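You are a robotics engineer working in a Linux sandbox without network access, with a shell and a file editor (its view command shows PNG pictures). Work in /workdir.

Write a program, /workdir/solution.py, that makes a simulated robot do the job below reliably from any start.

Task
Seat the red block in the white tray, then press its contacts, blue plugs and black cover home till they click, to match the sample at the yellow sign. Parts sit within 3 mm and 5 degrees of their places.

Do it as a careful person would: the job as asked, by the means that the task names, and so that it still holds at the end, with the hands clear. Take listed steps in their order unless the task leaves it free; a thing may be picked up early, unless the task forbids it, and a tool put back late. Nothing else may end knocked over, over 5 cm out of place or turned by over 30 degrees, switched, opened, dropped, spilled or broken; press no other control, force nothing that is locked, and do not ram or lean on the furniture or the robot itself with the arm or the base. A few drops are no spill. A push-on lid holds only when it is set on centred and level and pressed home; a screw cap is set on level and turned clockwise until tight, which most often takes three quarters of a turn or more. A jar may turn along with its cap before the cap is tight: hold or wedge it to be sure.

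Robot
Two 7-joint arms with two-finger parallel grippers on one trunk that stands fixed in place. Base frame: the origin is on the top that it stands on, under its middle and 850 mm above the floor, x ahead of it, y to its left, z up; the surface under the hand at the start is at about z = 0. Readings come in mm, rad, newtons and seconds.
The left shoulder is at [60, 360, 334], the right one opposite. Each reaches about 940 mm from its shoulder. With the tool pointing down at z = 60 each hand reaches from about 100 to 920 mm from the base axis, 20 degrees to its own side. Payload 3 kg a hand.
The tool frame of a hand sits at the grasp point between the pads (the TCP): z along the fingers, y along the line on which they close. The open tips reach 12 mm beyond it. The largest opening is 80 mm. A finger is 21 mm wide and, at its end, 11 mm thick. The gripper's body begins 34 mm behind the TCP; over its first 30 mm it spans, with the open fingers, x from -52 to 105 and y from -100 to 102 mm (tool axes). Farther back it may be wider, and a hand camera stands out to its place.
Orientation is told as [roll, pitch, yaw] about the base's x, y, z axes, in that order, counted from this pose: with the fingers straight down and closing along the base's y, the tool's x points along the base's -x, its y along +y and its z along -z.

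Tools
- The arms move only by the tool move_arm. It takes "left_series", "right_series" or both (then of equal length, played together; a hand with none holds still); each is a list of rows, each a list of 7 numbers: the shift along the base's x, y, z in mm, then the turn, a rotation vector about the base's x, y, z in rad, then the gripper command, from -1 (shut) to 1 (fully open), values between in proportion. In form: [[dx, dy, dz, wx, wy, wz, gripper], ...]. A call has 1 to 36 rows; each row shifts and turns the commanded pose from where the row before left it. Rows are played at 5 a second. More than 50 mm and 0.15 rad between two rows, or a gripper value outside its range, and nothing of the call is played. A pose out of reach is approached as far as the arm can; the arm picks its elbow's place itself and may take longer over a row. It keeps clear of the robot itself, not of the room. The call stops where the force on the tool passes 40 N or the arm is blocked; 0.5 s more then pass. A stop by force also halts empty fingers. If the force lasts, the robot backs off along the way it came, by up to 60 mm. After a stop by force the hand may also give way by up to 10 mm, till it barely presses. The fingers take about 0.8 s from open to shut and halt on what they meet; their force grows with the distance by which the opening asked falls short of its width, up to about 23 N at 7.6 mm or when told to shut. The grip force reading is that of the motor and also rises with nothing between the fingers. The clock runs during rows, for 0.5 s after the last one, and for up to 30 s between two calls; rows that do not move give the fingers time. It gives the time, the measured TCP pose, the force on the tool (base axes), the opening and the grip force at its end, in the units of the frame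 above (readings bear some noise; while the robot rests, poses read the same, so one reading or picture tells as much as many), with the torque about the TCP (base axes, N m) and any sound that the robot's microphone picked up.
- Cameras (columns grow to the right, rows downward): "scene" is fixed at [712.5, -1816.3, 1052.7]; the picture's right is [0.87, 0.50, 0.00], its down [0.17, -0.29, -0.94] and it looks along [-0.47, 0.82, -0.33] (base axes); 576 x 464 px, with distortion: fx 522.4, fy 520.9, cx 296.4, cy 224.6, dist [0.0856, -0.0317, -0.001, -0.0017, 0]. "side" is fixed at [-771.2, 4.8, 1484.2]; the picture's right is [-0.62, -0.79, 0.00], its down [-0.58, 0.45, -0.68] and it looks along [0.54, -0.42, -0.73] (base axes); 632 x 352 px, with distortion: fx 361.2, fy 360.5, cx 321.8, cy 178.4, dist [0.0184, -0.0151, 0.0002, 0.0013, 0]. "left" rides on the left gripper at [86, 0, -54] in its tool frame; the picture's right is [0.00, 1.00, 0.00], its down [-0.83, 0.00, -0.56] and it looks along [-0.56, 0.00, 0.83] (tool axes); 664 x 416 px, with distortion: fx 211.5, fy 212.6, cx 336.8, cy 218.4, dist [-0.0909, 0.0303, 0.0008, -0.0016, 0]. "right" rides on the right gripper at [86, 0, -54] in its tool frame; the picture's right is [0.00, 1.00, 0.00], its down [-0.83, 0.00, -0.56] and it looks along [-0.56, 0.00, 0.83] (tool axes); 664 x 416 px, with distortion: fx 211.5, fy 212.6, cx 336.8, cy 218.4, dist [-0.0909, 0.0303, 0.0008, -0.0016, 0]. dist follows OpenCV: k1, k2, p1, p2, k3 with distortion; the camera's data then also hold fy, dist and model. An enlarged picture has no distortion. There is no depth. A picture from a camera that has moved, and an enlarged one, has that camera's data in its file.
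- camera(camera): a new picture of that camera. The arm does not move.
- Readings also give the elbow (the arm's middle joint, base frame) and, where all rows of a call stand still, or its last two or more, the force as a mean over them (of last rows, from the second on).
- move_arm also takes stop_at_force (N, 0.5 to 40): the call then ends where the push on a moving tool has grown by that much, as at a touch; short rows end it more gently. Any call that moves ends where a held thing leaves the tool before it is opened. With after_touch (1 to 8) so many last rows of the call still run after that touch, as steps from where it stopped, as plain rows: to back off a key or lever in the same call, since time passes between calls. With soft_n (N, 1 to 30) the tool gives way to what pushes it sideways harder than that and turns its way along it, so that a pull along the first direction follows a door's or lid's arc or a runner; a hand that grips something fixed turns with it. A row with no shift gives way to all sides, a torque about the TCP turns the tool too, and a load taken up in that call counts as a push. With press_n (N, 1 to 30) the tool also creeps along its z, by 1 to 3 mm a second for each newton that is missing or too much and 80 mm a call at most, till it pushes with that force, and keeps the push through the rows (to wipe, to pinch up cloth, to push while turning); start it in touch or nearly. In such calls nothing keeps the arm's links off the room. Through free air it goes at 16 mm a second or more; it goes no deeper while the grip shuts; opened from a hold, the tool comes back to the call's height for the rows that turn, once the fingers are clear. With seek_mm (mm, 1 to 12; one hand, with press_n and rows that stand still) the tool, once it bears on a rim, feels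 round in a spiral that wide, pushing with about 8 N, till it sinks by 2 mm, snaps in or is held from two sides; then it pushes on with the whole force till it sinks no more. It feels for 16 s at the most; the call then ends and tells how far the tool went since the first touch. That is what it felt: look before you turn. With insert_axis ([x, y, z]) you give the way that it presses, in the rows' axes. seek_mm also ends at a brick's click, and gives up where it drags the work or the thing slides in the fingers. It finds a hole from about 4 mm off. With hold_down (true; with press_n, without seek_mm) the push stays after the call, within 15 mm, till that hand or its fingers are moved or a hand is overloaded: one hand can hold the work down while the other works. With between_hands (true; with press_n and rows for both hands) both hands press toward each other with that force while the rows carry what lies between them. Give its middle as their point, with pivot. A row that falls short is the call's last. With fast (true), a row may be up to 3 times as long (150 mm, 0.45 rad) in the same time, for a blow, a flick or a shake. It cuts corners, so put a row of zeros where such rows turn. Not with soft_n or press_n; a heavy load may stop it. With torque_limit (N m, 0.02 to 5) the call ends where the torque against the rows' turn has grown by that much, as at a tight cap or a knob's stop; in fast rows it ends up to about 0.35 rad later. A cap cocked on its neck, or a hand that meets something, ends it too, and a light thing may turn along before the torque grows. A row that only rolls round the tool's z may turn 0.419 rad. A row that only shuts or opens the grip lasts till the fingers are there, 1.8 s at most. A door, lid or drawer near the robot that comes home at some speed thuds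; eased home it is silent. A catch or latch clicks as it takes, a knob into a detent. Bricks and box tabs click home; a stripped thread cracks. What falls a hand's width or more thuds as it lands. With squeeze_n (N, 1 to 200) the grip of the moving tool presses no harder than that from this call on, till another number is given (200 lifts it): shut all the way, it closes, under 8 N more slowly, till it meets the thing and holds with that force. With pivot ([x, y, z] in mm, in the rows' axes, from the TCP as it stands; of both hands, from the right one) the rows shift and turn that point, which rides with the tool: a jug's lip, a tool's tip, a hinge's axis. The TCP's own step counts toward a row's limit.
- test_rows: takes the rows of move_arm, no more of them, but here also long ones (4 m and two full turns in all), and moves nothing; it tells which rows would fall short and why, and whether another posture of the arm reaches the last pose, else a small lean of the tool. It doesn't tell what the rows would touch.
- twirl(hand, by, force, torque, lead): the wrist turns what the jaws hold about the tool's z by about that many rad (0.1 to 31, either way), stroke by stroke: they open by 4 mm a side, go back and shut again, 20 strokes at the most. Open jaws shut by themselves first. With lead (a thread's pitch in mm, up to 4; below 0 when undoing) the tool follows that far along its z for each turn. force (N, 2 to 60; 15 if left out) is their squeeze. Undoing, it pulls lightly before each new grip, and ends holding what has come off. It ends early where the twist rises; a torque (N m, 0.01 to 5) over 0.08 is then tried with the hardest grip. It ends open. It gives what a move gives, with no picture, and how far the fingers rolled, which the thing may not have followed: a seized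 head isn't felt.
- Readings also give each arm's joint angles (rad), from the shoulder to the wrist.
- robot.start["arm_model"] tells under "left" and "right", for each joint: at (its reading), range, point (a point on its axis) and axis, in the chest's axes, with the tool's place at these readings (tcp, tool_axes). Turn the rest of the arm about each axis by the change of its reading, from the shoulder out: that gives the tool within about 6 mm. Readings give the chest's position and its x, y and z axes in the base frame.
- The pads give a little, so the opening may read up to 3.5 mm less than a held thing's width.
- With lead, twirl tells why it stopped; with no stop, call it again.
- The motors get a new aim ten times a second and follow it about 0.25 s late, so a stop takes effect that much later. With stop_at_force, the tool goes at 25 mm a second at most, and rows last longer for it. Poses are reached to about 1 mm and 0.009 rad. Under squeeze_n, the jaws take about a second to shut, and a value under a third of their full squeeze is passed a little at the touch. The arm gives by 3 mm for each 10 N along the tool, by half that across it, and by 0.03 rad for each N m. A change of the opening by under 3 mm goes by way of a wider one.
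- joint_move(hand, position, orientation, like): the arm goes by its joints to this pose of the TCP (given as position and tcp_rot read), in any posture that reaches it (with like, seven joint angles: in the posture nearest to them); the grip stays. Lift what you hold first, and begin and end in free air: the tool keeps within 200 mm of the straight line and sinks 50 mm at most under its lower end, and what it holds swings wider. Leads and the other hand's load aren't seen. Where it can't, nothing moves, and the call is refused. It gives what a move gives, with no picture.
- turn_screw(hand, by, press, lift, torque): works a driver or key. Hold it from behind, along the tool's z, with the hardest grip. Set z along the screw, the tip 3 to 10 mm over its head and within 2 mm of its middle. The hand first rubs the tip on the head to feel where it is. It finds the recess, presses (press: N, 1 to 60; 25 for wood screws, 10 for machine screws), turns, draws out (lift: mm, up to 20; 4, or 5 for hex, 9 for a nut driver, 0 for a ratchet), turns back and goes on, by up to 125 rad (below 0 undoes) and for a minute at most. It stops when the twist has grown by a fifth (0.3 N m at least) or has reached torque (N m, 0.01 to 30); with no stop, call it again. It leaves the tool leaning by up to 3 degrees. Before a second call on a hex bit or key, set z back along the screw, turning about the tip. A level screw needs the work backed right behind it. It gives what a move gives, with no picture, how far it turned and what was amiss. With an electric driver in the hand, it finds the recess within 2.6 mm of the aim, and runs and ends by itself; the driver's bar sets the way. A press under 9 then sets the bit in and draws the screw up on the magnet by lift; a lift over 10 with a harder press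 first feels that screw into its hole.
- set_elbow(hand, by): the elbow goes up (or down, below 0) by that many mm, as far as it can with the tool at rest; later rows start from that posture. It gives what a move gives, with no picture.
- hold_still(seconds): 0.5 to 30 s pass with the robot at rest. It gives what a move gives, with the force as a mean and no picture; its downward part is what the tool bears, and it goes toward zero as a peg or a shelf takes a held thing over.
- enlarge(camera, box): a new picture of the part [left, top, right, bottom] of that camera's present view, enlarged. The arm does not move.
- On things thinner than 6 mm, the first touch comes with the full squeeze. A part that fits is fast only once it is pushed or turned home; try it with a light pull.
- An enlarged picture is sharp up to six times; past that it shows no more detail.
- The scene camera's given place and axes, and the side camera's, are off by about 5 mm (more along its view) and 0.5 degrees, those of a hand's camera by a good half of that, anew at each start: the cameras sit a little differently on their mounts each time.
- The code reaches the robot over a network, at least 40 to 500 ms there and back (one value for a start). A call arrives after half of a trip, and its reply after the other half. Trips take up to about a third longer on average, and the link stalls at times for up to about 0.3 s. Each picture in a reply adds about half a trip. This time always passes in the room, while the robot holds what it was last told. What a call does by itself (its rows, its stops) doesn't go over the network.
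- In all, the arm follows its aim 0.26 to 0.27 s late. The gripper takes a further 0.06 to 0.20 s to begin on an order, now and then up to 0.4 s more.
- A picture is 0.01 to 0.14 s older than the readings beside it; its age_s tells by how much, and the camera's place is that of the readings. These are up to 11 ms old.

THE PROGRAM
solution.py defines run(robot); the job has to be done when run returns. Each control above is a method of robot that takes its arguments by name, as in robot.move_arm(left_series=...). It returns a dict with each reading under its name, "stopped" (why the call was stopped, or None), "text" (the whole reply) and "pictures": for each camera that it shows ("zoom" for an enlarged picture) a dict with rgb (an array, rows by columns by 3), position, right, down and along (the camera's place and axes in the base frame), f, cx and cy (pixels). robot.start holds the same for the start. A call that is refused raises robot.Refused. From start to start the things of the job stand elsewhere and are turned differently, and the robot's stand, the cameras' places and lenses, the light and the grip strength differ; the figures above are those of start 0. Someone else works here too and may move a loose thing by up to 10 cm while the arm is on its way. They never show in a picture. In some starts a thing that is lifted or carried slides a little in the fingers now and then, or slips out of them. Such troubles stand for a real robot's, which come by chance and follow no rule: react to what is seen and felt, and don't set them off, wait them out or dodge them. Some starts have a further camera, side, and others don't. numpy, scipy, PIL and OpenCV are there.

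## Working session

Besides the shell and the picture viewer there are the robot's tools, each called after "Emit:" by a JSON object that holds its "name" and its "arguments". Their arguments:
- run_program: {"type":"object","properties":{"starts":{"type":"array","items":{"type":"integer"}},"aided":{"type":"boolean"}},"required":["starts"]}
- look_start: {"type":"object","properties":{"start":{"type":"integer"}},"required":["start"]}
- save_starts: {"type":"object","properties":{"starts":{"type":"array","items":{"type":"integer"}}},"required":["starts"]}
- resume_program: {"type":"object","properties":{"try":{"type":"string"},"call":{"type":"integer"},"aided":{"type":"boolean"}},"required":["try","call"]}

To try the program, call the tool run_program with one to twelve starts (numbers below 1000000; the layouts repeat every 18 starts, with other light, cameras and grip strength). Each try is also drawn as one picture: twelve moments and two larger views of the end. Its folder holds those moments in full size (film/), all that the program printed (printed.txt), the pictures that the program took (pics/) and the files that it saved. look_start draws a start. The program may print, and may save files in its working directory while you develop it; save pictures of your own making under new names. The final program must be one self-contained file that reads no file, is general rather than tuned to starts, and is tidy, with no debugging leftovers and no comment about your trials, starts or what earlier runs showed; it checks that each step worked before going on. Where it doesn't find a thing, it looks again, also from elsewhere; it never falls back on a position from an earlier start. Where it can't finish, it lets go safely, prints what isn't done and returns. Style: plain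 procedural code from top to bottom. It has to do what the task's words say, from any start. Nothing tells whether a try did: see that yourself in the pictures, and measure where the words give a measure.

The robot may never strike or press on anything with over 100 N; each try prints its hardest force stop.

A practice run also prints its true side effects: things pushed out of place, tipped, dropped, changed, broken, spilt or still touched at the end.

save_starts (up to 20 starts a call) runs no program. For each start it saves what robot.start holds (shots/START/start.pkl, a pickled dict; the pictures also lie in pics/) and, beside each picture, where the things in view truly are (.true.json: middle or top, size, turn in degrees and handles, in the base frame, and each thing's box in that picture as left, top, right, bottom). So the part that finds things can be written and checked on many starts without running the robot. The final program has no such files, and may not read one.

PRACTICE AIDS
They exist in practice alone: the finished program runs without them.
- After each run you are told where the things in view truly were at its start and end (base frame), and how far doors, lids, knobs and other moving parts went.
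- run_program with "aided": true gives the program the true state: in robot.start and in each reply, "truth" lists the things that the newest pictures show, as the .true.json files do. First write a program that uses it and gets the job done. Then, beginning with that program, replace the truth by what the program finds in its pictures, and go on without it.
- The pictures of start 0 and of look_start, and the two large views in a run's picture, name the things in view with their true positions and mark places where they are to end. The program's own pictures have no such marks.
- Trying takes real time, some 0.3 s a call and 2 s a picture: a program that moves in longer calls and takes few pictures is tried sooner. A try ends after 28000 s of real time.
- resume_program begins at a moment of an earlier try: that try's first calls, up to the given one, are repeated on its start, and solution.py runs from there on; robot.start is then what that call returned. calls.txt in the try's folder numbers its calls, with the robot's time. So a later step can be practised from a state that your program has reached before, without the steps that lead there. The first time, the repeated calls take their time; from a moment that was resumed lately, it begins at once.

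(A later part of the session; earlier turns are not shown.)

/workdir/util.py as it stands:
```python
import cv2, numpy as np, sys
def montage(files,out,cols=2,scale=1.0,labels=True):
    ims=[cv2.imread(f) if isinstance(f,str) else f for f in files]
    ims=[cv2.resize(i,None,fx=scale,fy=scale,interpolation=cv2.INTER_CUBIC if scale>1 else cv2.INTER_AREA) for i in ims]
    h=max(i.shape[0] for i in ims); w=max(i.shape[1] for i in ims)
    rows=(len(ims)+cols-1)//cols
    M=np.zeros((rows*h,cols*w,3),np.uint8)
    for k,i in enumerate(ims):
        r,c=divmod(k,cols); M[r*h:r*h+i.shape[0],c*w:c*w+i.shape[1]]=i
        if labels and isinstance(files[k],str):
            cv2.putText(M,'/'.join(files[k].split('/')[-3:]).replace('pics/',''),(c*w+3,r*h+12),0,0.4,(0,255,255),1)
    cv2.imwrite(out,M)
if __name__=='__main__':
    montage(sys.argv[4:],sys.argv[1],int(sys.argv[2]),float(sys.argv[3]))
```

```bash
cd /workdir; cat src/e_look.py src/f_skills.py
```

```text
# ---------------------------------------------------------------- looking

def camera_pose(picture):
    axes = np.stack([picture["right"], picture["down"], picture["along"]], axis=1)
    return np.array(picture["position"], float), Rotation.from_matrix(axes).as_matrix()


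def photograph(cell, hand, points):
    """An enlarged picture of the part of the hand camera's view that holds these points."""
    lens = cell.robot.start["pictures"][hand]
    rays = local(compose(tool_pose(cell, hand), cell.mount[hand]), points)
    rays = (rays[:, :2] / np.maximum(rays[:, 2:], 1.0)).clip(-1.5, 1.5)
    uv = rays * (1 + lens["dist"][0] * (rays ** 2).sum(1, keepdims=True).clip(0, 1)) * lens["f"] + [lens["cx"], lens["cy"]]
    size = np.array(lens["rgb"].shape[1::-1])
    low, high = np.clip(uv.min(0), 0, size - 40), np.clip(uv.max(0), 40, size)
    shot = cell.robot.enlarge(camera=hand, box=[int(round(v)) for v in (*low, *high)])["pictures"]["zoom"]
    given, rgb = camera_pose(shot), shot["rgb"].astype(np.float32)
    tool = compose(given, inverse(cell.mount[hand]))
    screens = finger_boxes(tool, cell.now[hand + "_width"]) + palm_boxes(tool)[:1]
    sharpness = shot["f"] / np.linalg.norm(np.mean(points, axis=0) - given[0])
    return {"rgb": rgb, "edges": edge_field(rgb, max(1.1, 0.6 * sharpness)), "f": shot["f"],
            "centre": np.array([shot["cx"], shot["cy"]]), "given": given, "tool": tool, "screens": screens,
            "load": [(body[0], body[1] + 2.0) for body in load_boxes(cell, hand, tool)],
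            "pose": compose(given, cell.correction.get(hand, ORIGIN))}


def around(pose, x, y, low, high):
    return corners(box(pose, (-x, -y, low), (x, y, high)))


def view_pose(cell, hand, target, yaw, pitch, distance):
    """The tool pose from which the camera has the target in the middle of its free view."""
    tool = tool_at(np.zeros(3), yaw, pitch)
    eye = compose(tool, cell.mount[hand])
    return shifted(tool, target - eye[0] - distance * unit(eye[1] @ [0, -0.25, 1]))


def look_from(cell, hand, poses, points, count):
    """Pictures of these points from the first few of the poses that are clear and in reach."""
    pics = []
    for pose in poses:
        if len(pics) < count and gap(hand_shape(cell, hand), pose, obstacles(cell)) > 20 and travel(cell, hand, pose):
            pics.append(photograph(cell, hand, points))
    return pics


def views_of(cell, hand, target, angles):
    easy = heading(target - SHOULDER[hand]) + EASY_YAW[hand]
    return [view_pose(cell, hand, target, easy + yaw, pitch, distance) for yaw, pitch, distance in angles]


def mark_position(pic, pose, mark):
    """Where the picture shows the tray's yellow dot (mark 0) or the recess of one of its screws."""
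    radius, step = (4.5, 0.15) if mark == 0 else (1.4, 0.15)
    grid = place(pose, ground_grid(TRAY_MARKS[mark], 2 * radius + 2.4, step, TRAY_MARKS[mark][2]))
    rgb = sample(pic["rgb"], project(pic, grid))
    signal = rgb[..., :2].mean(-1) - rgb[..., 2] if mark == 0 else -rgb.mean(-1)
    r = np.linalg.norm(ground_grid((0, 0), round(1.8 * radius / step) * step, step, 0.0), axis=-1)
    disc, near = np.clip((radius - r) / 0.5 + 0.5, 0, 1), r < 1.6 * radius
    score = cv2.matchTemplate(signal, ((disc - disc[near].mean()) * near).astype(np.float32), cv2.TM_CCORR)
    top = np.maximum(score - (score.max() - 0.1 * np.ptp(score)), 0)
    i, j = np.array(ndimage.center_of_mass(top)) + len(r) // 2
    return project(pic, sample(grid.astype(np.float32), np.array([j, i])))


def calibrate(cell, hand):
    """Finds how the hand's camera really sits on its mount, from the tray's marks seen from several sides."""
    centre = place(cell.parts["tray"], [0, 0, 24])
    angles = [(-100, 0, 200), (0, 30, 220), (100, 0, 190), (10, 0, 170), (-55, 10, 220), (55, 10, 220), (-20, 15, 260)]
    pics = look_from(cell, hand, views_of(cell, hand, centre, angles), around(cell.parts["tray"], 84, 56, 24, 24), 4)
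    screens = boxes_of(seated_pins(cell) + [("block", cell.parts["block"])])
    seen = []
    for pic in pics:
        tray = find_part([pic], "tray", centre, 90, screens=screens)
        if tray is not None:
            tray = fit([pic], model_of("tray"), tray, (3, 3, 5, 1, 1, 2), (1.5, 1, 0.7), screens)
            shown = in_view(pic, place(tray, TRAY_MARKS), screens)
            seen += [(pic, mark, mark_position(pic, tray, mark)) for mark in np.flatnonzero(shown)]

    def unpack(x):
        return (x[:3], Rotation.from_rotvec(x[3:6] / 1000).as_matrix()), flat_pose(*x[6:])

    def misses(x):
        correction, tray = unpack(x)
        marks = place(tray, TRAY_MARKS)
        errors = [(project(dict(pic, pose=compose(pic["given"], correction)), marks[mark]) - uv)
                  * np.linalg.norm(marks[mark] - pic["given"][0]) / pic["f"] for pic, mark, uv in seen]
        return np.r_[np.ravel(errors), x[:3] / 30, x[3:6] / 50, x[8] / 3]

    x = np.r_[np.zeros(6), centre[:2], 0, heading(cell.parts["tray"][1][:, 0])]
    for loss in ("soft_l1", "cauchy"):
        x = least_squares(misses, x, loss=loss, f_scale=0.2).x
    if (np.linalg.norm(misses(x)[:-7].reshape(-1, 2), axis=1) < 0.5).sum() < 10:
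        raise Trouble("the tray's marks were not seen well enough to check the camera")
    cell.correction[hand], cell.parts["tray"] = unpack(x)


def use_hand(cell, hand):
    rest(cell, OTHER[hand])
    cell.hand = hand
    if hand not in cell.correction:
        calibrate(cell, hand)


def note_part(cell, name, pose):
    cell.parts[name] = pose
    if name == "block" and cell.joined:
        cell.parts["tray"] = shifted(pose, -POCKET_FLOOR * EZ)


def find_parts(cell, pics, names, centre, half):
    for name in names:
        joined = cell.joined and name in ("tray", "block")
        others = [(n, pose) for n, pose in cell.parts.items() if n != name and not (joined and n in ("tray", "block"))]
        if joined and name == "tray":
            continue
        pose = find_part(pics, name, centre, half, boxes_of(others), POCKET_FLOOR * joined)
        if pose is not None:
            note_part(cell, name, pose)


def get_bearings(cell):
    """Finds the sample, the tray and the block from high above the table."""
    rest(cell, "left")
    wanted = ("sample", "tray", "block")
    for x, y, yaw in ((400, -50, 45), (400, 150, 45), (450, -300, 0), (550, -50, 20), (330, -100, 90)):
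        spot = flat_pose(x, y, 0, yaw)
        for pic in look_from(cell, "right", [view_pose(cell, "right", spot[0], yaw, 14, 480)], around(spot, 260, 470, 0, 0), 1):
            find_parts(cell, [pic], wanted, spot[0], 430)
        if all(name in cell.parts for name in wanted):
            cell.area = work_area(cell)
            return calibrate(cell, "right")
    raise Trouble("not found: " + ", ".join(name for name in wanted if name not in cell.parts))


def overlook(cell, hand, area, half, height, count):
    """Pictures of a patch of the table from places round it; each call uses other places."""
    cell.surveys += 1
    poses = []
    for angle in 47.0 * cell.surveys + np.array([0, 180, 90, 270, 45, 225, 135, 315]):
        offset = turn(angle) @ EX * [0.25, 0.45, 0] * height + height * EZ
        tool = tool_at(np.zeros(3), heading(area[1][:, 0]), 19 + np.degrees(np.arctan2(offset[0], height)))
        poses.append(shifted(tool, place(area, offset) - place(tool, cell.mount[hand][0])))
    return look_from(cell, hand, poses, around(area, *half, 0, 40), count)


def note_pins(cell, pics, centre, half, count, least):
    """Replaces what is known of the loose pins in this square by what the pictures show."""
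    found = [(kind, pose, score) for kind, pose, score in find_pins(pics, centre, half, cell.parts, count)
             if score > (0.3 if near_any(middle(kind, pose), cell.empty, 10) else least)]
    fresh = [middle(*pin[:2]) for pin in found]
    cell.pins = found + [pin for pin in cell.pins if np.abs(middle(*pin[:2]) - centre)[:2].max() > half - 12
                         and not near_any(middle(*pin[:2]), fresh, 10)]


def near_any(point, others, distance):
    return any(np.linalg.norm(point - other) < distance for other in others)


def work_area(cell):
    """A frame in the middle of the table's used part, with y along the row of parts and x away from the robot."""
    row = cell.parts["sample"][0] - cell.parts["block"][0]
    centre, across = cell.parts["block"][0] + 0.45 * row, unit(np.cross(row, EZ))
    across *= np.sign(across @ centre)
    return flat_pose(*(centre - 40 * across)[:2], 0, heading(across))


def survey(cell, hand, closely=False):
    """Looks for the parts and pins anew: where one was lost, else over the whole work area, at once or patch by patch."""
    names = [name for name in SIZE if name != "sample" and name not in [load.name for load in cell.load.values()]]
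    if cell.lost is not None:
        patches, cell.lost = [(cell.lost * [1, 1, 0], cell.area[1])], None
    elif closely:
        patches = [compose(cell.area, flat_pose(x, y, 0, 0)) for x in (-120, 120) for y in np.sign(x) * np.array([-230, 0, 230])]
    else:
        pics = overlook(cell, hand, cell.area, (210, 330), 390, 4)
        find_parts(cell, pics, names, cell.area[0], 360)
        return note_pins(cell, pics, cell.area[0], 290, 24, 0.1)
    for patch in patches:
        pics = overlook(cell, hand, patch, (130, 150), 290, 3)
        if len(pics) > 1:
            find_parts(cell, pics, [name for name in names if name not in cell.parts], patch[0], 190)
            note_pins(cell, pics, patch[0], 135, 14, 0.15)


def read_sample(cell):
    """The kind of pin in each hole of the sample."""
    pose = cell.parts["sample"]
    target, front = place(pose, [0, 0, 50]), heading(pose[1][:, 1])
    for hand in ("right", "left"):
        use_hand(cell, hand)
        poses = [view_pose(cell, hand, target, front + yaw, pitch, 220) for yaw, pitch in (
            (180, 34), (100, 0), (-100, 0), (60, 0), (-60, 0), (0, 0), (140, 20), (-140, 20))]
        pics = look_from(cell, hand, poses, around(pose, 78, 48, 24, 66), 2)
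        pose = find_part(pics, "sample", target, 90) if pics else None
        if pose is not None:
            cell.parts["sample"] = pose
            sign = thing_boxes("sample", pose)[-1:]
            return [pin_kind(pics, compose(pose, (hole + 4.5 * EZ, np.eye(3))), sign) for hole in HOLES]
        pose = cell.parts["sample"]
    raise Trouble("the sample could not be read")


# ---------------------------------------------------------------- picking up

def grip_frame(offset, yaw, pitch=0.0):
    return np.array(offset, float), turn(yaw, pitch) @ TOOL_DOWN


def grasps(cell, name, pose):
    """The ways to take a thing, as (cost, hand, tool pose, opening)."""
    options = []
    if name not in PIN_LENGTH:
        for yaw, x, pitch, opening in itertools.product((0, 180), (0, -12, 12, -24, 24), (0, -15, 15), (68, 58)):
            z = (12.5 if name == "block" else 12.0) + tip_depth(pitch)
            options.append((abs(x) / 8 + abs(pitch) / 4 + (opening < 60), compose(pose, grip_frame((x, 0, z), yaw, pitch)), opening))
    elif tilt(pose) < 45:
        upright = pose if tilt(pose) > 3 else (middle(name, pose) - PIN_LENGTH[name] / 2 * EZ, np.eye(3))
        for yaw, pitch, opening in itertools.product(range(0, 360, 15), range(-36, 37, 12), (22, 14)):
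            tool = compose(upright, grip_frame((0, 0, COLLAR_TOP + 2.5 + tip_depth(pitch)), yaw, pitch))
            options.append((abs(pitch) / 8 + 1.5 * (opening < 20), tool, opening))
    else:
        for opening in (24, 16, 11):
            tool = tool_at([*place(pose, [0, 0, 4.0])[:2], 13.3], heading(pose[1][:, 2]))
            options.append((8 - opening / 3, tool, opening))
    return [(cost + later_strain(cell, hand, name, compose(inverse(tool), pose)), hand, tool, opening)
            for cost, tool, opening in options for hand in SHOULDER]


def tip_depth(pitch):
    """How far below the TCP the lowest corner of the fingers lies."""
    return 12.0 * np.cos(np.radians(pitch)) + 10.5 * abs(np.sin(np.radians(pitch)))


def later_strain(cell, hand, name, held):
    """The cost of setting the block into the tray when it is held like this."""
    if name != "block":
        return 0.0
    effort = strain(hand, compose(shifted(cell.parts["tray"], POCKET_FLOOR * EZ), inverse(held)))
    return 3 * effort ** 4 + 50 * (effort > 0.97)


def choose_grasp(cell, name, pose):
    for hand, tool, opening in ranked(cell, grasps(cell, name, pose), pose):
        use_hand(cell, hand)
        cell.opening[hand] = opening
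        if way_to(cell, hand, at_height(tool, LOOK_HEIGHT), [tool]):
            return hand, tool
    raise Trouble("there is no room to take it")


def look_closely(cell, hand, tool, points):
    """Two pictures, the last one from right above the place where the tool is to go down."""
    above = at_height(tool, LOOK_HEIGHT)
    beside = [at_height(shifted(above, side * tool[1][:, 1] + back * tool[1][:, 0] * [1, 1, 0]), LOOK_HEIGHT)
              for side, back in ((90, -20), (-90, -20), (50, -70), (-50, -70), (0, -85), (0, 70))]
    beside[:2] = sorted(beside[:2], key=lambda pose: np.linalg.norm(pose[0] - tool_pose(cell, hand)[0]))
    pics = look_from(cell, hand, beside, points, 1) + look_from(cell, hand, [above], points, 1)
    if len(pics) < 2:
        raise Trouble("it could not be seen from two sides")
    return pics


def take(cell, name, pose):
    """Grips a thing whose pose has just been measured, and gives the hand that holds it."""
    hand, tool = choose_grasp(cell, name, pose)
    near = shifted(tool, (28 if tool[0][2] > 20 else 50) * EZ)
    if not (travel(cell, hand, at_height(tool, LOOK_HEIGHT - 30)) and travel(cell, hand, near)):
        raise Trouble("the hand did not get there")
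    if move(cell, hand, tool, 10.0, stop_at_force=4.0)["stopped"]:
        raise Trouble("the fingers touched something on their way down")
    if name in PIN_LENGTH:
        width = 2 * (PIN_RADIUS[name] if tilt(pose) < 45 else SHANK_RADIUS)
        cell.pins = [pin for pin in cell.pins if pin[1] is not pose]
    else:
        width = SIZE[name][1]
        del cell.parts[name]
    close_on(cell, hand, name, width, compose(inverse(tool), pose), tool)
    return hand


def close_on(cell, hand, name, width, held, source):
    measured = set_fingers(cell, hand, 0.0)
    if not width - 3.5 < measured < width + 1.5:
        set_fingers(cell, hand, min(width + 12, 80))
        cell.lost = source[0]
        raise Trouble("the fingers did not close on it")
    if name in PIN_LENGTH:
        held = held[0], np.stack([np.cross(EY, held[1][:, 2]), EY, held[1][:, 2]], axis=1)
        held = held[0], Rotation.from_matrix(held[1]).as_matrix()
    cell.load[hand] = SimpleNamespace(name=name, pose=held, width=measured, source=source)


def release(cell, hand):
    width = cell.load.pop(hand).width
    set_fingers(cell, hand, width + 9.0)


def fetch_part(cell, name):
    for round_ in range(6):
        if name not in cell.parts:
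            survey(cell, "right" if round_ % 3 < 2 else "left", closely=round_ > 2)
            continue
        expected = cell.parts[name]
        hand, tool = choose_grasp(cell, name, expected)
        pics = look_closely(cell, hand, tool, around(expected, 72, 62, 0, 40))
        del cell.parts[name]
        find_parts(cell, pics, [name], expected[0], 110)
        if name in cell.parts and np.linalg.norm(cell.parts[name][0] - expected[0]) < 15:
            note_pins(cell, pics, expected[0], 62, 8, 0.3)
            return take(cell, name, cell.parts[name])
    raise Trouble("it was not found")


def fetch_pin(cell, kind):
    surveys = 0
    while surveys < 5:
        choice = [pin for pin in cell.pins if pin[0] == kind]
        if not choice or cell.lost is not None:
            surveys += cell.lost is None
            survey(cell, cell.hand, closely=surveys in (2, 4))
            continue
        expected = max(choice, key=lambda pin: min(pin[2], 0.5) - 0.1 * (tilt(pin[1]) > 45))[1]
        spot = middle(kind, expected)
        cell.pins = [pin for pin in cell.pins if pin[1] is not expected]
        hand, tool = choose_grasp(cell, kind, expected)
        pics = look_closely(cell, hand, tool, around((spot, np.eye(3)), 42, 42, -spot[2], 46 - spot[2]))
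        note_pins(cell, pics, spot, 40, 6, 0.3)
        for name, pose, _ in cell.pins:
            if name == kind and np.linalg.norm(middle(kind, pose) - spot) < 15:
                if tilt(pose) < 45:
                    return take(cell, kind, pose)
                return stand_up(cell, kind, pose)
        cell.empty.append(spot)
    raise Trouble("no more of them were found")


def held_pose(cell, hand, pic):
    """Measures how the load lies in the fingers; it can slide and turn only in the plane of the pads."""
    load, pic = cell.load[hand], dict(pic, load=[])
    model, best = model_of(load.name), load.pose
    for shift, angle in ((np.arange(-9, 9.1, 1.5), np.arange(-24, 25, 4)), (np.arange(-1, 1.1, 0.5), np.arange(-2, 3, 1))):
        options = [compose((np.array([x, 0, z]), turn(0, a)), best) for x, z, a in itertools.product(shift, shift, angle)]
        best = max(options, key=lambda pose: quality([pic], model, compose(pic["tool"], pose)))
    spread = (3, 0.7, 3, 1, 4, 0.01 if load.name in PIN_LENGTH else 1)
    pose = fit([pic], model, compose(pic["tool"], best), spread, (1.2, 0.8, 0.5, 0.4))
    if quality([pic], model, pose) < 0.3:
        raise Trouble("it was not seen well in the fingers")
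    load.pose = compose(inverse(pic["tool"]), pose)


def stand_up(cell, kind, pose):
    """One hand takes a lying pin by its shank and offers its head to the other."""
    for hand in SHOULDER:
        if hand not in cell.correction:
            use_hand(cell, hand)
    giver = take(cell, kind, pose)
    taker, side = OTHER[giver], 1 if giver == "right" else -1
    if not travel(cell, giver, tool_at(MEETING, 90 * side, -45)):
        raise Trouble("the hands could not meet")
    pin = compose(tool_pose(cell, giver), cell.load[giver].pose)
    cell.opening[taker] = 22.0

    def grip_pose(back):
        axis = pin[1][:, 2]
        return place(pin, [0, 0, COLLAR_TOP + 14.5 + back]), swing(-tool_at(MEETING, -90 * side, -45)[1][:, 2], axis) @ tool_at(MEETING, -90 * side, -45)[1]

    if not travel(cell, taker, grip_pose(130), [grip_pose(0)]):
        raise Trouble("the hands could not meet")
    pics = []
    for back, aside in ((70, 50), (45, 0)):
        move(cell, taker, shifted(grip_pose(back), aside * EX))
        pics.append(photograph(cell, taker, around(pin, 25, 25, -5, 50)))
    screens = finger_boxes(tool_pose(cell, giver), cell.load[giver].width)
    pin = fit(pics, model_of(kind), pin, (3, 3, 3, 6, 6, 0.01), (4, 3, 2, 1, 0.7), screens)
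    if move(cell, taker, grip_pose(0), 10.0, stop_at_force=4.0)["stopped"]:
        raise Trouble("the hands touched each other")
    close_on(cell, taker, kind, 2 * PIN_RADIUS[kind], compose(inverse(grip_pose(0)), pin), cell.load[giver].source)
    release(cell, giver)
    nudge(cell, giver, -90 * tool_pose(cell, giver)[1][:, 2])
    use_hand(cell, taker)
    return taker


# ---------------------------------------------------------------- assembling

def holder(cell):
    return next(iter(cell.load), None)


def aim(cell, hand, target):
    """The tool pose that brings the load to the target pose."""
    return compose(target, inverse(cell.load[hand].pose))


def refit_base(cell, pic, name):
    """Measures the tray, or the block in it, once more, and tells whether it was where it had been."""
    screens, model = boxes_of(seated_pins(cell)), model_of(name)
    pose = fit([pic], model, cell.parts[name], (3, 3, 0.2, 0.01, 0.01, 2), (2.5, 1.5, 1, 0.6, 0.5), screens)
    if quality([pic], model, pose, screens) < 0.4:
        return False
    note_part(cell, name, pose)
    return True


def bring_over(cell, hand, base, height, yaws):
    """Carries the block or the cover over its seat, measures both, and gives the pose of the seat."""
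    options = [(0.0, hand, aim(cell, hand, compose(cell.parts[base], flat_pose(0, 0, height, yaw))), 58) for yaw in yaws]
    for _, tool, _ in ranked(cell, options, cell.parts[base]):
        back = unit(tool[1][:, 0] * [-1, -1, 0])
        if travel(cell, hand, shifted(at_height(tool, 140), 50 * back), [at_height(tool, 100), tool]):
            break
    else:
        raise Trouble("its seat is out of reach")
    yaw = 180 * (compose(tool, cell.load[hand].pose)[1][:, 0] @ cell.parts[base][1][:, 0] < 0)
    if not refit_base(cell, photograph(cell, hand, around(cell.parts[base], 76, 48, 24, 24)), base):
        survey(cell, hand)
        raise Trouble("the tray was not where it had been")
    seat = compose(cell.parts[base], flat_pose(0, 0, height, yaw))
    if not travel(cell, hand, aim(cell, hand, shifted(seat, 48 * EZ))):
        raise Trouble("the hand did not get there")
    name = cell.load[hand].name
    held = compose(tool_pose(cell, hand), cell.load[hand].pose)
    held_pose(cell, hand, photograph(cell, hand, around(held, 58, 27, SIZE[name][2], SIZE[name][2])))
    return seat


def sink(cell, hand, target, force):
    """Lowers the load towards the target till it meets this force, and gives the height that is left."""
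    depth = tool_pose(cell, hand)[0][2] - aim(cell, hand, target)[0][2]
    nudge(cell, hand, -(depth + 0.5 * force) * EZ, 3.0, stop_at_force=force)
    return tool_pose(cell, hand)[0][2] - aim(cell, hand, target)[0][2]


def seat_block(cell):
    hand = holder(cell) or fetch_part(cell, "block")
    seat = bring_over(cell, hand, "tray", POCKET_FLOOR, [0])
    home_in(cell, hand, aim(cell, hand, shifted(seat, 10.5 * EZ)), 0.5)
    if sink(cell, hand, seat, 8.0) > 3.0:
        raise Trouble("it did not go into the pocket")
    release(cell, hand)
    cell.parts["block"], cell.joined = seat, True
    pics = look_closely(cell, hand, tool_pose(cell, hand), around(seat, 76, 48, 9, 24))
    found = fit(pics, model_of("block"), seat, (3, 3, 3, 3, 3, 3), (3, 2, 1, 0.6))
    if np.abs(place(found, HOLES) - place(seat, HOLES)).max() > 2.0 or quality(pics, model_of("block"), found) < 0.4:
        cell.joined = False
        raise Trouble("it does not sit flat in the tray")
    note_part(cell, "block", flat_pose(*found[0][:2], seat[0][2], heading(found[1][:, 0])))


def seat_pin(cell, hole, kind):
    hand = holder(cell) or fetch_pin(cell, kind)
    for _ in range(3):
        before = cell.load[hand].pose
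        seat = hole_pose(cell, hole, -SHANK - 2.0)
        options = [(0.0, hand, aim(cell, hand, compose(seat, flat_pose(0, 0, 0, yaw))), 16) for yaw in range(0, 360, 15)]
        if not any(travel(cell, hand, shifted(tool, 60 * EZ), [tool]) for _, tool, _ in ranked(cell, options, cell.parts["block"])):
            raise Trouble("its hole is out of reach")
        pin = compose(tool_pose(cell, hand), before)
        pic = photograph(cell, hand, np.r_[around(cell.parts["block"], 54, 27, 24, 24), around(pin, 10, 10, -8, 35)])
        held_pose(cell, hand, pic)
        if not refit_base(cell, pic, "block"):
            survey(cell, hand)
        elif angle_between(before[1][:, 2], cell.load[hand].pose[1][:, 2]) < 8:
            break
    else:
        raise Trouble("it could not be lined up with its hole")
    pin = compose(tool_pose(cell, hand), cell.load[hand].pose)
    mouth = hole_pose(cell, hole, 0.0)[0], swing(pin[1][:, 2], EZ) @ pin[1]
    home_in(cell, hand, aim(cell, hand, shifted(mouth, 1.5 * EZ)), 0.5)
    if sink(cell, hand, shifted(mouth, -5 * EZ), 3.5) > 1.5:
        raise Trouble("it did not go into its hole")
    clicks = cell.clicks
    sink(cell, hand, shifted(mouth, -(SHANK + 4) * EZ), 16.0)
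    release(cell, hand)
    nudge(cell, hand, 40 * EZ)
    cell.seated[hole] = kind
    if cell.clicks == clicks:
        print("no click")


def seat_cover(cell):
    hand = holder(cell) or fetch_part(cell, "cover")
    seat = bring_over(cell, hand, "block", COVER_SEAT - POCKET_FLOOR, [0, 180])
    home_in(cell, hand, aim(cell, hand, shifted(seat, 25 * EZ)), 0.5)
    if sink(cell, hand, shifted(seat, 12 * EZ), 4.0) > 3.0:
        raise Trouble("it did not go over the pins")
    print("left", sink(cell, hand, seat, 8.0), cell.clicks)
    print("left", sink(cell, hand, seat, 25.0), cell.clicks)
    release(cell, hand)
    nudge(cell, hand, 60 * EZ)
    cell.parts["cover"] = seat
    pics = look_closely(cell, hand, tool_pose(cell, hand), around(seat, 76, 48, -4, 37))
    found = fit(pics, model_of("cover"), seat, (3, 3, 3, 3, 3, 3), (3, 2, 1, 0.6), boxes_of(seated_pins(cell)))
    print("cover", local(seat, found[0]), tilt(found))


def back_off(cell):
    for hand in SHOULDER:
        tool = tool_pose(cell, hand)
        if tool[0][2] < 100:
            move(cell, hand, at_height(tool, 110))


def persist(cell, what, step, *arguments):
    for _ in range(5):
        try:
            return step(cell, *arguments)
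        except Trouble as trouble:
            print(f"{what}: {trouble}")
            back_off(cell)
    raise Trouble(what)


def run(robot):
    cell = SimpleNamespace(robot=robot, now={}, clicks=0, opening={"left": 80.0, "right": 80.0}, hand="right", mount={},
                           correction={}, load={}, parts={}, pins=[], seated={}, joined=False, area=None, lost=None,
                           empty=[], surveys=0)
    note(cell, robot.start)
    for hand in SHOULDER:
        cell.mount[hand] = compose(inverse(tool_pose(cell, hand)), camera_pose(robot.start["pictures"][hand]))
    try:
        persist(cell, "finding the work", get_bearings)
        survey(cell, "right")
        pattern = persist(cell, "reading the sample", read_sample)
        persist(cell, "block", seat_block)
        for hole in sorted(range(len(HOLES)), key=lambda hole: pattern[hole] == "blue"):
            persist(cell, f"{pattern[hole]} pin {hole + 1}", seat_pin, hole, pattern[hole])
        persist(cell, "cover", seat_cover)
    except Trouble as trouble:
        print("not done:", trouble)
    for hand in SHOULDER:
        rest(cell, hand)
```

```bash
cd /workdir; cat dbg.py dev.py t3.py summ.py; python3 summ.py | head -100
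```

```text
# ======== development wrappers (not part of the final program)
import pickle, time, traceback
np.set_printoptions(precision=1, suppress=True, linewidth=200)
LOGF = open('trace.txt', 'w'); PICS = []; CELL = []; T0 = time.time()
def fmt(v):
    if isinstance(v, tuple) and len(v) == 2 and isinstance(v[1], np.ndarray) and v[1].shape == (3, 3):
        e = Rotation.from_matrix(v[1] if v[1][2, 2] > 0 else v[1] @ TOOL_DOWN).as_euler('ZYX', degrees=True)
        return '<%s|%s>' % (' '.join('%.1f' % x for x in v[0]), ' '.join('%.1f' % x for x in e))
    if isinstance(v, SimpleNamespace): return '.'
    if isinstance(v, dict): return 'pic%d' % v['id'] if 'id' in v else '{..}'
    if isinstance(v, (list, tuple)): return '[' + ','.join(fmt(x) for x in v[:14]) + ']'
    if isinstance(v, np.ndarray): return str(v) if v.size < 7 else 'arr'
    if isinstance(v, float): return '%.2f' % v
    return str(v)
def log(*a):
    c = CELL[0].now.get('clock', 0) if CELL else 0
    LOGF.write('%6.1f ' % c + ' '.join(x if isinstance(x, str) else fmt(x) for x in a) + '\n'); LOGF.flush()
def wrap_fn(name, before=None, after=None):
    f = globals()[name]
    def g(*a, **k):
        if before: before(*a, **k)
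        r = f(*a, **k)
        if after: after(r, *a, **k)
        return r
    globals()[name] = g
_print = print
def print(*a):
    _print('%.0f' % CELL[0].now.get('clock', 0), *a); log('PRINT', *[str(x) for x in a])
wrap_fn('note', lambda c, r: CELL or CELL.append(c))
def _play(r, c, h, poses, **o):
    t = tool_pose(c, h); extra = [l for l in r['text'].split('\n') if not l.startswith(('left', 'right', 'chest', 'clock'))]
    log('  play', h[0], len(poses), str(o or ''), t, 'err', t[0] - poses[-1][0], 'F', np.array(r[h + '_contact_force']), 'w', r[h + '_width'], str(extra or ''))
wrap_fn('play', None, _play)
def _photo(p, c, h, pts):
    p['id'] = len(PICS); PICS.append({k: (v.astype(np.uint8) if k == 'rgb' else v) for k, v in p.items() if k != 'edges'}); PICS[-1]['sharp'] = p['f'] / np.linalg.norm(np.mean(pts, axis=0) - p['given'][0])
    PICS[-1]['state'] = dict(parts=dict(c.parts), seated=dict(c.seated), load={k: dict(vars(v)) for k, v in c.load.items()}, hand=h, truth=c.now.get('truth'))
    log('  photo', p['id'], h[0], 'settle', p['tool'][0] - tool_pose(c, h)[0])
wrap_fn('photograph', None, _photo)
wrap_fn('way_to', None, lambda r, c, h, g, then=(): r is None and log('  noway', h[0], g, 'strain', float(max(strain(h, p) for p in (g, *then)))))
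wrap_fn('find_part', None, lambda r, pics, n, *a, **k: log(' find_part', pics, n, r, r and float(quality(pics, model_of(n), r))))
wrap_fn('find_pins', None, lambda r, pics, *a: log(' find_pins', pics, ' '.join('%s%s:%.2f' % (k[0], fmt(np.r_[middle(k, p), tilt(p)]), q) for k, p, q in r)))
wrap_fn('calibrate', None, lambda r, c, h: log('calib', h, c.correction[h], c.parts['tray']))
wrap_fn('choose_grasp', None, lambda r, c, n, p: log(' grasp', n, r, c.opening[r[0]]))
wrap_fn('read_sample', None, lambda r, c: log('pattern', r))
wrap_fn('held_pose', lambda c, h, p: log(' held0', c.load[h].pose), lambda r, c, h, p: log(' held', p, c.load[h].pose, float(quality([dict(p, load=[])], model_of(c.load[h].name), compose(p['tool'], c.load[h].pose)))))
wrap_fn('refit_base', None, lambda r, c, p, n: log(' base', p, r, c.parts[n], float(quality([p], model_of(n), c.parts[n], boxes_of(seated_pins(c))))))
wrap_fn('sink', None, lambda r, *a: log(' sink', float(r)))
for _n in ('seat_block', 'seat_pin', 'seat_cover', 'survey', 'stand_up'):
    wrap_fn(_n, lambda c, *a, _n=_n, **k: log('==', _n, *a, 'real %.0f cpu %.0f' % (time.time() - T0, time.process_time())))
_run = run
def run(robot):
    try: _run(robot)
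    finally:
        pickle.dump(PICS, open('pics.pkl', 'wb')); _print('real %.0f cpu %.0f pics %d clicks %d' % (time.time() - T0, time.process_time(), len(PICS), CELL[0].clicks))
import numpy as np,cv2,pickle,time,glob,sys
src=''.join(open(f).read() for f in sorted(glob.glob('/workdir/src/*.py')))
exec(compile(src,'src','exec'))
from util import montage
np.set_printoptions(precision=2,suppress=True,linewidth=200)
def pics_of(run):
    d=glob.glob(f'/workdir/runs/{run}*')[0]; return pickle.load(open(d+'/pics.pkl','rb'))
def ready(p):
    rgb=p['rgb'].astype(np.float32); return dict(p,rgb=rgb,edges=edge_field(rgb,max(1.1,0.6*p['sharp'])))
def draw(pic,edges,k=1,im=None,col=(0,255,0)):
    if im is None: im=cv2.resize(pic['rgb'].astype(np.uint8)[...,::-1],None,fx=k,fy=k,interpolation=cv2.INTER_CUBIC)
    P,T,w=edges; ok=(w>0)&in_view(dict(pic,load=[]),P)
    for u in project(pic,P[ok]): cv2.circle(im,tuple(((u+0.5)*k-0.5).round().astype(int)),1 if k>1 else 0,col,-1)
    return im
def show(ims,cols=2,scale=1.0):
    import os
    if os.path.exists('/tmp/m.png'): os.remove('/tmp/m.png')
    montage([np.ascontiguousarray(i['rgb'][...,::-1]).astype(np.uint8) if isinstance(i,dict) else i for i in ims],'/tmp/m.png',cols,scale)
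if __name__=='__main__':
    P=pics_of(sys.argv[1]); show([P[int(i)] for i in sys.argv[2:]])
from dev import *
P=pics_of('010_start3'); ims=[]
for i,pose in((19,(np.array([0.3,0,34.0]),np.diag([-1.,1,-1]))),(25,(np.array([-1.1,0,33.5]),np.diag([-1.,1,-1]))),(30,(np.array([0,0,33.]),np.diag([-1.,1,-1])))):
    p=ready(P[i]); name=p['state']['load']['right']['name']; W=compose(p['tool'],pose)
    uv=project(p,around(W,8,8,-3,46)); lo=uv.min(0).astype(int); hi=uv.max(0).astype(int); k=int(620/(hi[1]-lo[1])+.5)
    cut=lambda im:im[lo[1]*k:hi[1]*k,lo[0]*k:hi[0]*k]
    ims+=[cut(draw(p,model_of(name)(W,p['pose'][0]),k)),cut(cv2.resize(np.uint8(255*np.linalg.norm(p['edges'],axis=-1))[...,None].repeat(3,2),None,fx=k,fy=k))]
show(ims,6)
import json,glob,pickle
for s in range(18):
    seen={}
    for f in sorted(glob.glob(f'shots/{s}/pics/*.true.json')):
        for t in json.load(open(f))['things']:
            seen[(t['name'],tuple(t['centre']))]=t
    st=pickle.load(open(f'shots/{s}/start.pkl','rb'))
    print('==',s,st['left_position'],st['right_position'],list(st['pictures']))
    for k,t in sorted(seen.items()):
        if 'straight pin' in k[0]: continue
        print('  ',t['name'],t['centre'],t.get('size'),t.get('yaw'),t.get('tilt'),t.get('foot_top_z'), {a:b for a,b in t.items() if a not in('name','centre','size','yaw','tilt','foot_top_z','box','handles','moves','axis','pivot','now','shut_open')} or '')
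== 0 [539.8, 233.1, 334.9] [614.5, -263.8, 333.2] ['scene', 'right', 'left', 'side']
   backlight button [653.0, -455.0, 34.0] None None None None 
   black cover [306.0, 226.0, 10.0] [111.0, 50.0, 20.0] -55.0 0 [0.0, 20.0] 
   gold contact [323.0, -94.0, 21.0] [12.0, 12.0, 42.0] 111.0 0 [0.0, 42.0] 
   hopper lid [539.0, -470.0, 140.0] None None None None 
   red block [563.0, -60.0, 12.0] [104.0, 50.0, 24.0] -141.0 0 [0.0, 24.0] 
   silver contact [401.0, -129.0, 21.0] [12.0, 12.0, 42.0] 100.0 0 [0.0, 42.0] 
   silver contact [414.0, -81.0, 25.0] [12.0, 12.0, 42.0] 135.0 0 [4.0, 46.0] 
   silver contact [478.0, -161.0, 21.0] [12.0, 12.0, 42.0] 143.0 0 [0.0, 42.0] 
   silver contact [505.0, -178.0, 21.0] [12.0, 12.0, 42.0] 174.0 0 [0.0, 42.0] 
   white tray [415.0, 71.0, 12.0] [140.0, 84.0, 24.0] -27.0 0 [0.0, 24.0] 
== 1 [560.1, 150.6, 298.0] [483.8, -282.8, 305.7] ['scene', 'right', 'left', 'side']
   backlight button [653.0, -455.0, 34.0] None None None None 
   black cover [332.0, 140.0, 10.0] [111.0, 50.0, 20.0] -135.0 0 [0.0, 20.0] 
   blue plug [264.0, 0.0, 19.0] [12.0, 12.0, 38.0] -1.0 0 [0.0, 38.0] 
   contact rack [357.0, -25.0, 10.0] [256.0, 30.0, 20.0] 135.0 0 [0.0, 20.0] 
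   gold contact [331.0, 66.0, 21.0] [12.0, 12.0, 42.0] -34.0 0 [0.0, 42.0] 
   gold contact [388.0, 56.0, 21.0] [12.0, 12.0, 42.0] -79.0 0 [0.0, 42.0] 
   hopper lid [539.0, -470.0, 140.0] None None None None 
   red block [571.0, -137.0, 12.0] [104.0, 50.0, 24.0] -131.0 0 [0.0, 24.0] 
   silver contact [283.0, -126.0, 21.0] [12.0, 12.0, 42.0] 35.0 0 [0.0, 42.0] 
   silver contact [310.0, -26.0, 21.0] [12.0, 12.0, 42.0] 38.0 0 [0.0, 42.0] 
   silver contact [379.0, -122.0, 21.0] [12.0, 12.0, 42.0] 56.0 0 [0.0, 42.0] 
   silver contact [436.0, -154.0, 21.0] [12.0, 12.0, 42.0] -136.0 0 [0.0, 42.0] 
   white tray [491.0, -1.0, 12.0] [140.0, 84.0, 24.0] 114.0 0 [0.0, 24.0] 
== 2 [594.1, 240.1, 289.2] [589.5, -203.9, 257.2] ['scene', 'right', 'left', 'side']
   backlight button [653.0, -455.0, 34.0] None None None None 
   black cover [336.0, 127.0, 10.0] [111.0, 50.0, 20.0] -133.0 0 [0.0, 20.0] 
   blue plug [183.0, 77.0, 19.0] [12.0, 12.0, 38.0] -86.0 0 [0.0, 38.0] 
   blue plug [211.0, -24.0, 19.0] [12.0, 12.0, 38.0] -158.0 0 [0.0, 38.0] 
   contact rack [357.0, -25.0, 10.0] [256.0, 30.0, 20.0] 135.0 0 [0.0, 20.0] 
   gold contact [277.0, -85.0, 21.0] [12.0, 12.0, 42.0] 133.0 0 [0.0, 42.0] 
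   gold contact [356.0, -89.0, 21.0] [12.0, 12.0, 42.0] 135.0 0 [0.0, 42.0] 
   hopper lid [539.0, -470.0, 140.0] None None None None 
   red block [592.0, -177.0, 12.0] [104.0, 50.0, 24.0] -95.0 0 [0.0, 24.0] 
   silver contact [364.0, 23.0, 21.0] [12.0, 12.0, 42.0] 28.0 0 [0.0, 42.0] 
   silver contact [407.0, -145.0, 21.0] [12.0, 12.0, 42.0] -12.0 0 [0.0, 42.0] 
   silver contact [447.0, -168.0, 21.0] [12.0, 12.0, 42.0] -50.0 0 [0.0, 42.0] 
   silver contact [528.0, -90.0, 21.0] [12.0, 12.0, 42.0] -160.0 0 [0.0, 42.0] 
   white tray [450.0, 45.0, 12.0] [140.0, 84.0, 24.0] -54.0 0 [0.0, 24.0] 
== 3 [512.9, 257.4, 346.9] [634.9, -272.8, 248.7] ['scene', 'right', 'left', 'side']
   backlight button [653.0, -455.0, 34.0] None None None None 
   black cover [348.0, 129.0, 10.0] [111.0, 50.0, 20.0] -135.0 0 [0.0, 20.0] 
   blue plug [290.0, 56.0, 19.0] [12.0, 12.0, 38.0] -87.0 0 [0.0, 38.0] 
   blue plug [333.0, 198.0, 19.0] [12.0, 12.0, 38.0] 163.0 0 [0.0, 38.0] 
   contact rack [397.0, -72.0, 10.0] [256.0, 30.0, 20.0] 138.0 0 [0.0, 20.0] 
   gold contact [373.0, -80.0, 24.0] [12.0, 12.0, 42.0] -155.0 9 [2.0, 46.0] 
   gold contact [504.0, -35.0, 21.0] [12.0, 12.0, 42.0] -54.0 0 [0.0, 42.0] 
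   hopper lid [539.0, -470.0, 140.0] None None None None 
   red block [569.0, -93.0, 12.0] [104.0, 50.0, 24.0] 81.0 0 [0.0, 24.0] 
   silver contact [222.0, -30.0, 21.0] [12.0, 12.0, 42.0] -116.0 0 [0.0, 42.0] 
   silver contact [371.0, -142.0, 21.0] [12.0, 12.0, 42.0] 174.0 0 [0.0, 42.0] 
   silver contact [407.0, -162.0, 21.0] [12.0, 12.0, 42.0] 88.0 0 [0.0, 42.0] 
   silver contact [454.0, -44.0, 21.0] [12.0, 12.0, 42.0] -135.0 0 [0.0, 42.0] 
   white tray [448.0, 63.0, 12.0] [140.0, 84.0, 24.0] 141.0 0 [0.0, 24.0] 
== 4 [573.8, -4.4, 286.9] [339.1, -507.5, 337.3] ['scene', 'right', 'left', 'side']
   backlight button [140.0, -683.0, 34.0] None None None None 
   black cover [362.0, -63.0, 10.0] [111.0, 50.0, 20.0] 27.0 0 [0.0, 20.0] 
   blue plug [170.0, -12.0, 19.0] [12.0, 12.0, 38.0] -164.0 0 [0.0, 38.0] 
   blue plug [194.0, -92.0, 19.0] [12.0, 12.0, 38.0] 66.0 0 [0.0, 38.0] 
   gold contact [149.0, -70.0, 21.0] [12.0, 12.0, 42.0] 9.0 0 [0.0, 42.0] 
   gold contact [267.0, -115.0, 21.0] [12.0, 12.0, 42.0] 86.0 0 [0.0, 42.0] 
   red block [346.0, -447.0, 12.0] [104.0, 50.0, 24.0] 77.0 0 [0.0, 24.0] 
   silver contact [176.0, -261.0, 21.0] [12.0, 12.0, 42.0] 126.0 0 [0.0, 42.0] 
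   silver contact [183.0, -163.0, 6.0] [12.0, 12.0, 42.0] -94.0 95 [-5.0, 16.0] 
   silver contact [250.0, -343.0, 21.0] [12.0, 12.0, 42.0] -62.0 0 [0.0, 42.0] 
   silver contact [394.0, -351.0, 21.0] [12.0, 12.0, 42.0] -26.0 0 [0.0, 42.0] 
   white tray [350.0, -232.0, 12.0] [140.0, 84.0, 24.0] 167.0 0 [0.0, 24.0] 
== 5 [538.7, 268.1, 305.2] [467.8, -240.3, 251.9] ['scene', 'right', 'left', 'side']
   backlight button [653.0, -455.0, 34.0] None None None None 
   black cover [343.0, 138.0, 10.0] [111.0, 50.0, 20.0] -124.0 0 [0.0, 20.0] 
   blue plug [177.0, -5.0, 19.0] [12.0, 12.0, 38.0] 88.0 0 [0.0, 38.0] 
   blue plug [254.0, -81.0, 19.0] [12.0, 12.0, 38.0] -124.0 0 [0.0, 38.0] 
   contact rack [357.0, -25.0, 10.0] [256.0, 30.0, 20.0] 135.0 0 [0.0, 20.0] 
   gold contact [357.0, 56.0, 21.0] [12.0, 12.0, 42.0] -123.0 0 [0.0, 42.0] 
   gold contact [392.0, 32.0, 21.0] [12.0, 12.0, 42.0] -87.0 0 [0.0, 42.0] 
   hopper lid [539.0, -470.0, 140.0] None None None None 
   red block [574.0, -87.0, 12.0] [104.0, 50.0, 24.0] 4.0 0 [0.0, 24.0] 
   silver contact [300.0, -79.0, 21.0] [12.0, 12.0, 42.0] 57.0 0 [0.0, 42.0] 
   silver contact [358.0, -185.0, 21.0] [12.0, 12.0, 42.0] 128.0 0 [0.0, 42.0] 
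   silver contact [377.0, -134.0, 21.0] [12.0, 12.0, 42.0] -173.0 0 [0.0, 42.0] 
   silver contact [438.0, -13.0, 21.0] [12.0, 12.0, 42.0] -102.0 0 [0.0, 42.0] 
   white tray [465.0, 61.0, 12.0] [140.0, 84.0, 24.0] 132.0 0 [0.0, 24.0] 
== 6 [553.8, 204.0, 334.8] [565.2, -308.7, 252.4] ['scene', 'right', 'left', 'side']
   backlight button [653.0, -455.0, 34.0] None None None None 
   bent pin [419.0, -556.0, 110.0] [12.0, 5.0, 2.0] 45.0 0 [109.0, 111.0] 
   black cover [338.0, 121.0, 10.0] [111.0, 50.0, 20.0] -125.0 0 [0.0, 20.0] 
   gold contact [334.0, -85.0, 21.0] [12.0, 12.0, 42.0] 11.0 0 [0.0, 42.0] 
   hopper lid [539.0, -470.0, 140.0] None None None None 
   red block [558.0, -118.0, 12.0] [104.0, 50.0, 24.0] -121.0 0 [0.0, 24.0] 
   silver contact [244.0, -97.0, 21.0] [12.0, 12.0, 42.0] 31.0 0 [0.0, 42.0] 
   silver contact [356.0, -174.0, 21.0] [12.0, 12.0, 42.0] 145.0 0 [0.0, 42.0] 
   silver contact [432.0, -179.0, 21.0] [12.0, 12.0, 42.0] -151.0 0 [0.0, 42.0] 
   silver contact [516.0, -56.0, 21.0] [12.0, 12.0, 42.0] -82.0 0 [0.0, 42.0] 
   white tray [434.0, 26.0, 12.0] [140.0, 84.0, 24.0] 134.0 0 [0.0, 24.0] 
== 7 [655.1, 148.6, 259.8] [450.3, -251.0, 278.1] ['scene', 'right', 'left', 'side']
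   backlight button [688.0, -490.0, 34.0] None None None None 
   black cover [355.0, 130.0, 10.0] [111.0, 50.0, 20.0] 75.0 0 [0.0, 20.0] 
   blue plug [232.0, 10.0, 19.0] [12.0, 12.0, 38.0] 96.0 0 [0.0, 38.0] 
   blue plug [378.0, 50.0, 19.0] [12.0, 12.0, 38.0] -143.0 0 [0.0, 38.0] Traceback (most recent call last):
  File "/workdir/summ.py", line 11, in <module>
    print('  ',t['name'],t['centre'],t.get('size'),t.get('yaw'),t.get('tilt'),t.get('foot_top_z'), {a:b for a,b in t.items() if a not in('name','centre','size','yaw','tilt','foot_top_z','box','handles','moves','axis','pivot','now','shut_open')} or '')
    ~~~~~^^^^^^^^^^^^^^^^^^^^^^^^^^^^^^^^^^^^^^^^^^^^^^^^^^^^^^^^^^^^^^^^^^^^^^^^^^^^^^^^^^^^^^^^^^^^^^^^^^^^^^^^^^^^^^^^^^^^^^^^^^^^^^^^^^^^^^^^^^^^^^^^^^^^^^^^^^^^^^^^^^^^^^^^^^^^^^^^^^^^^^^^^^^^^^^^^^^^^^^^^^^^^^^^^^^^^^^^^^^^^^^^^^^^^^^^^^^^^^^^^^
BrokenPipeError: [Errno 32] Broken pipe
```

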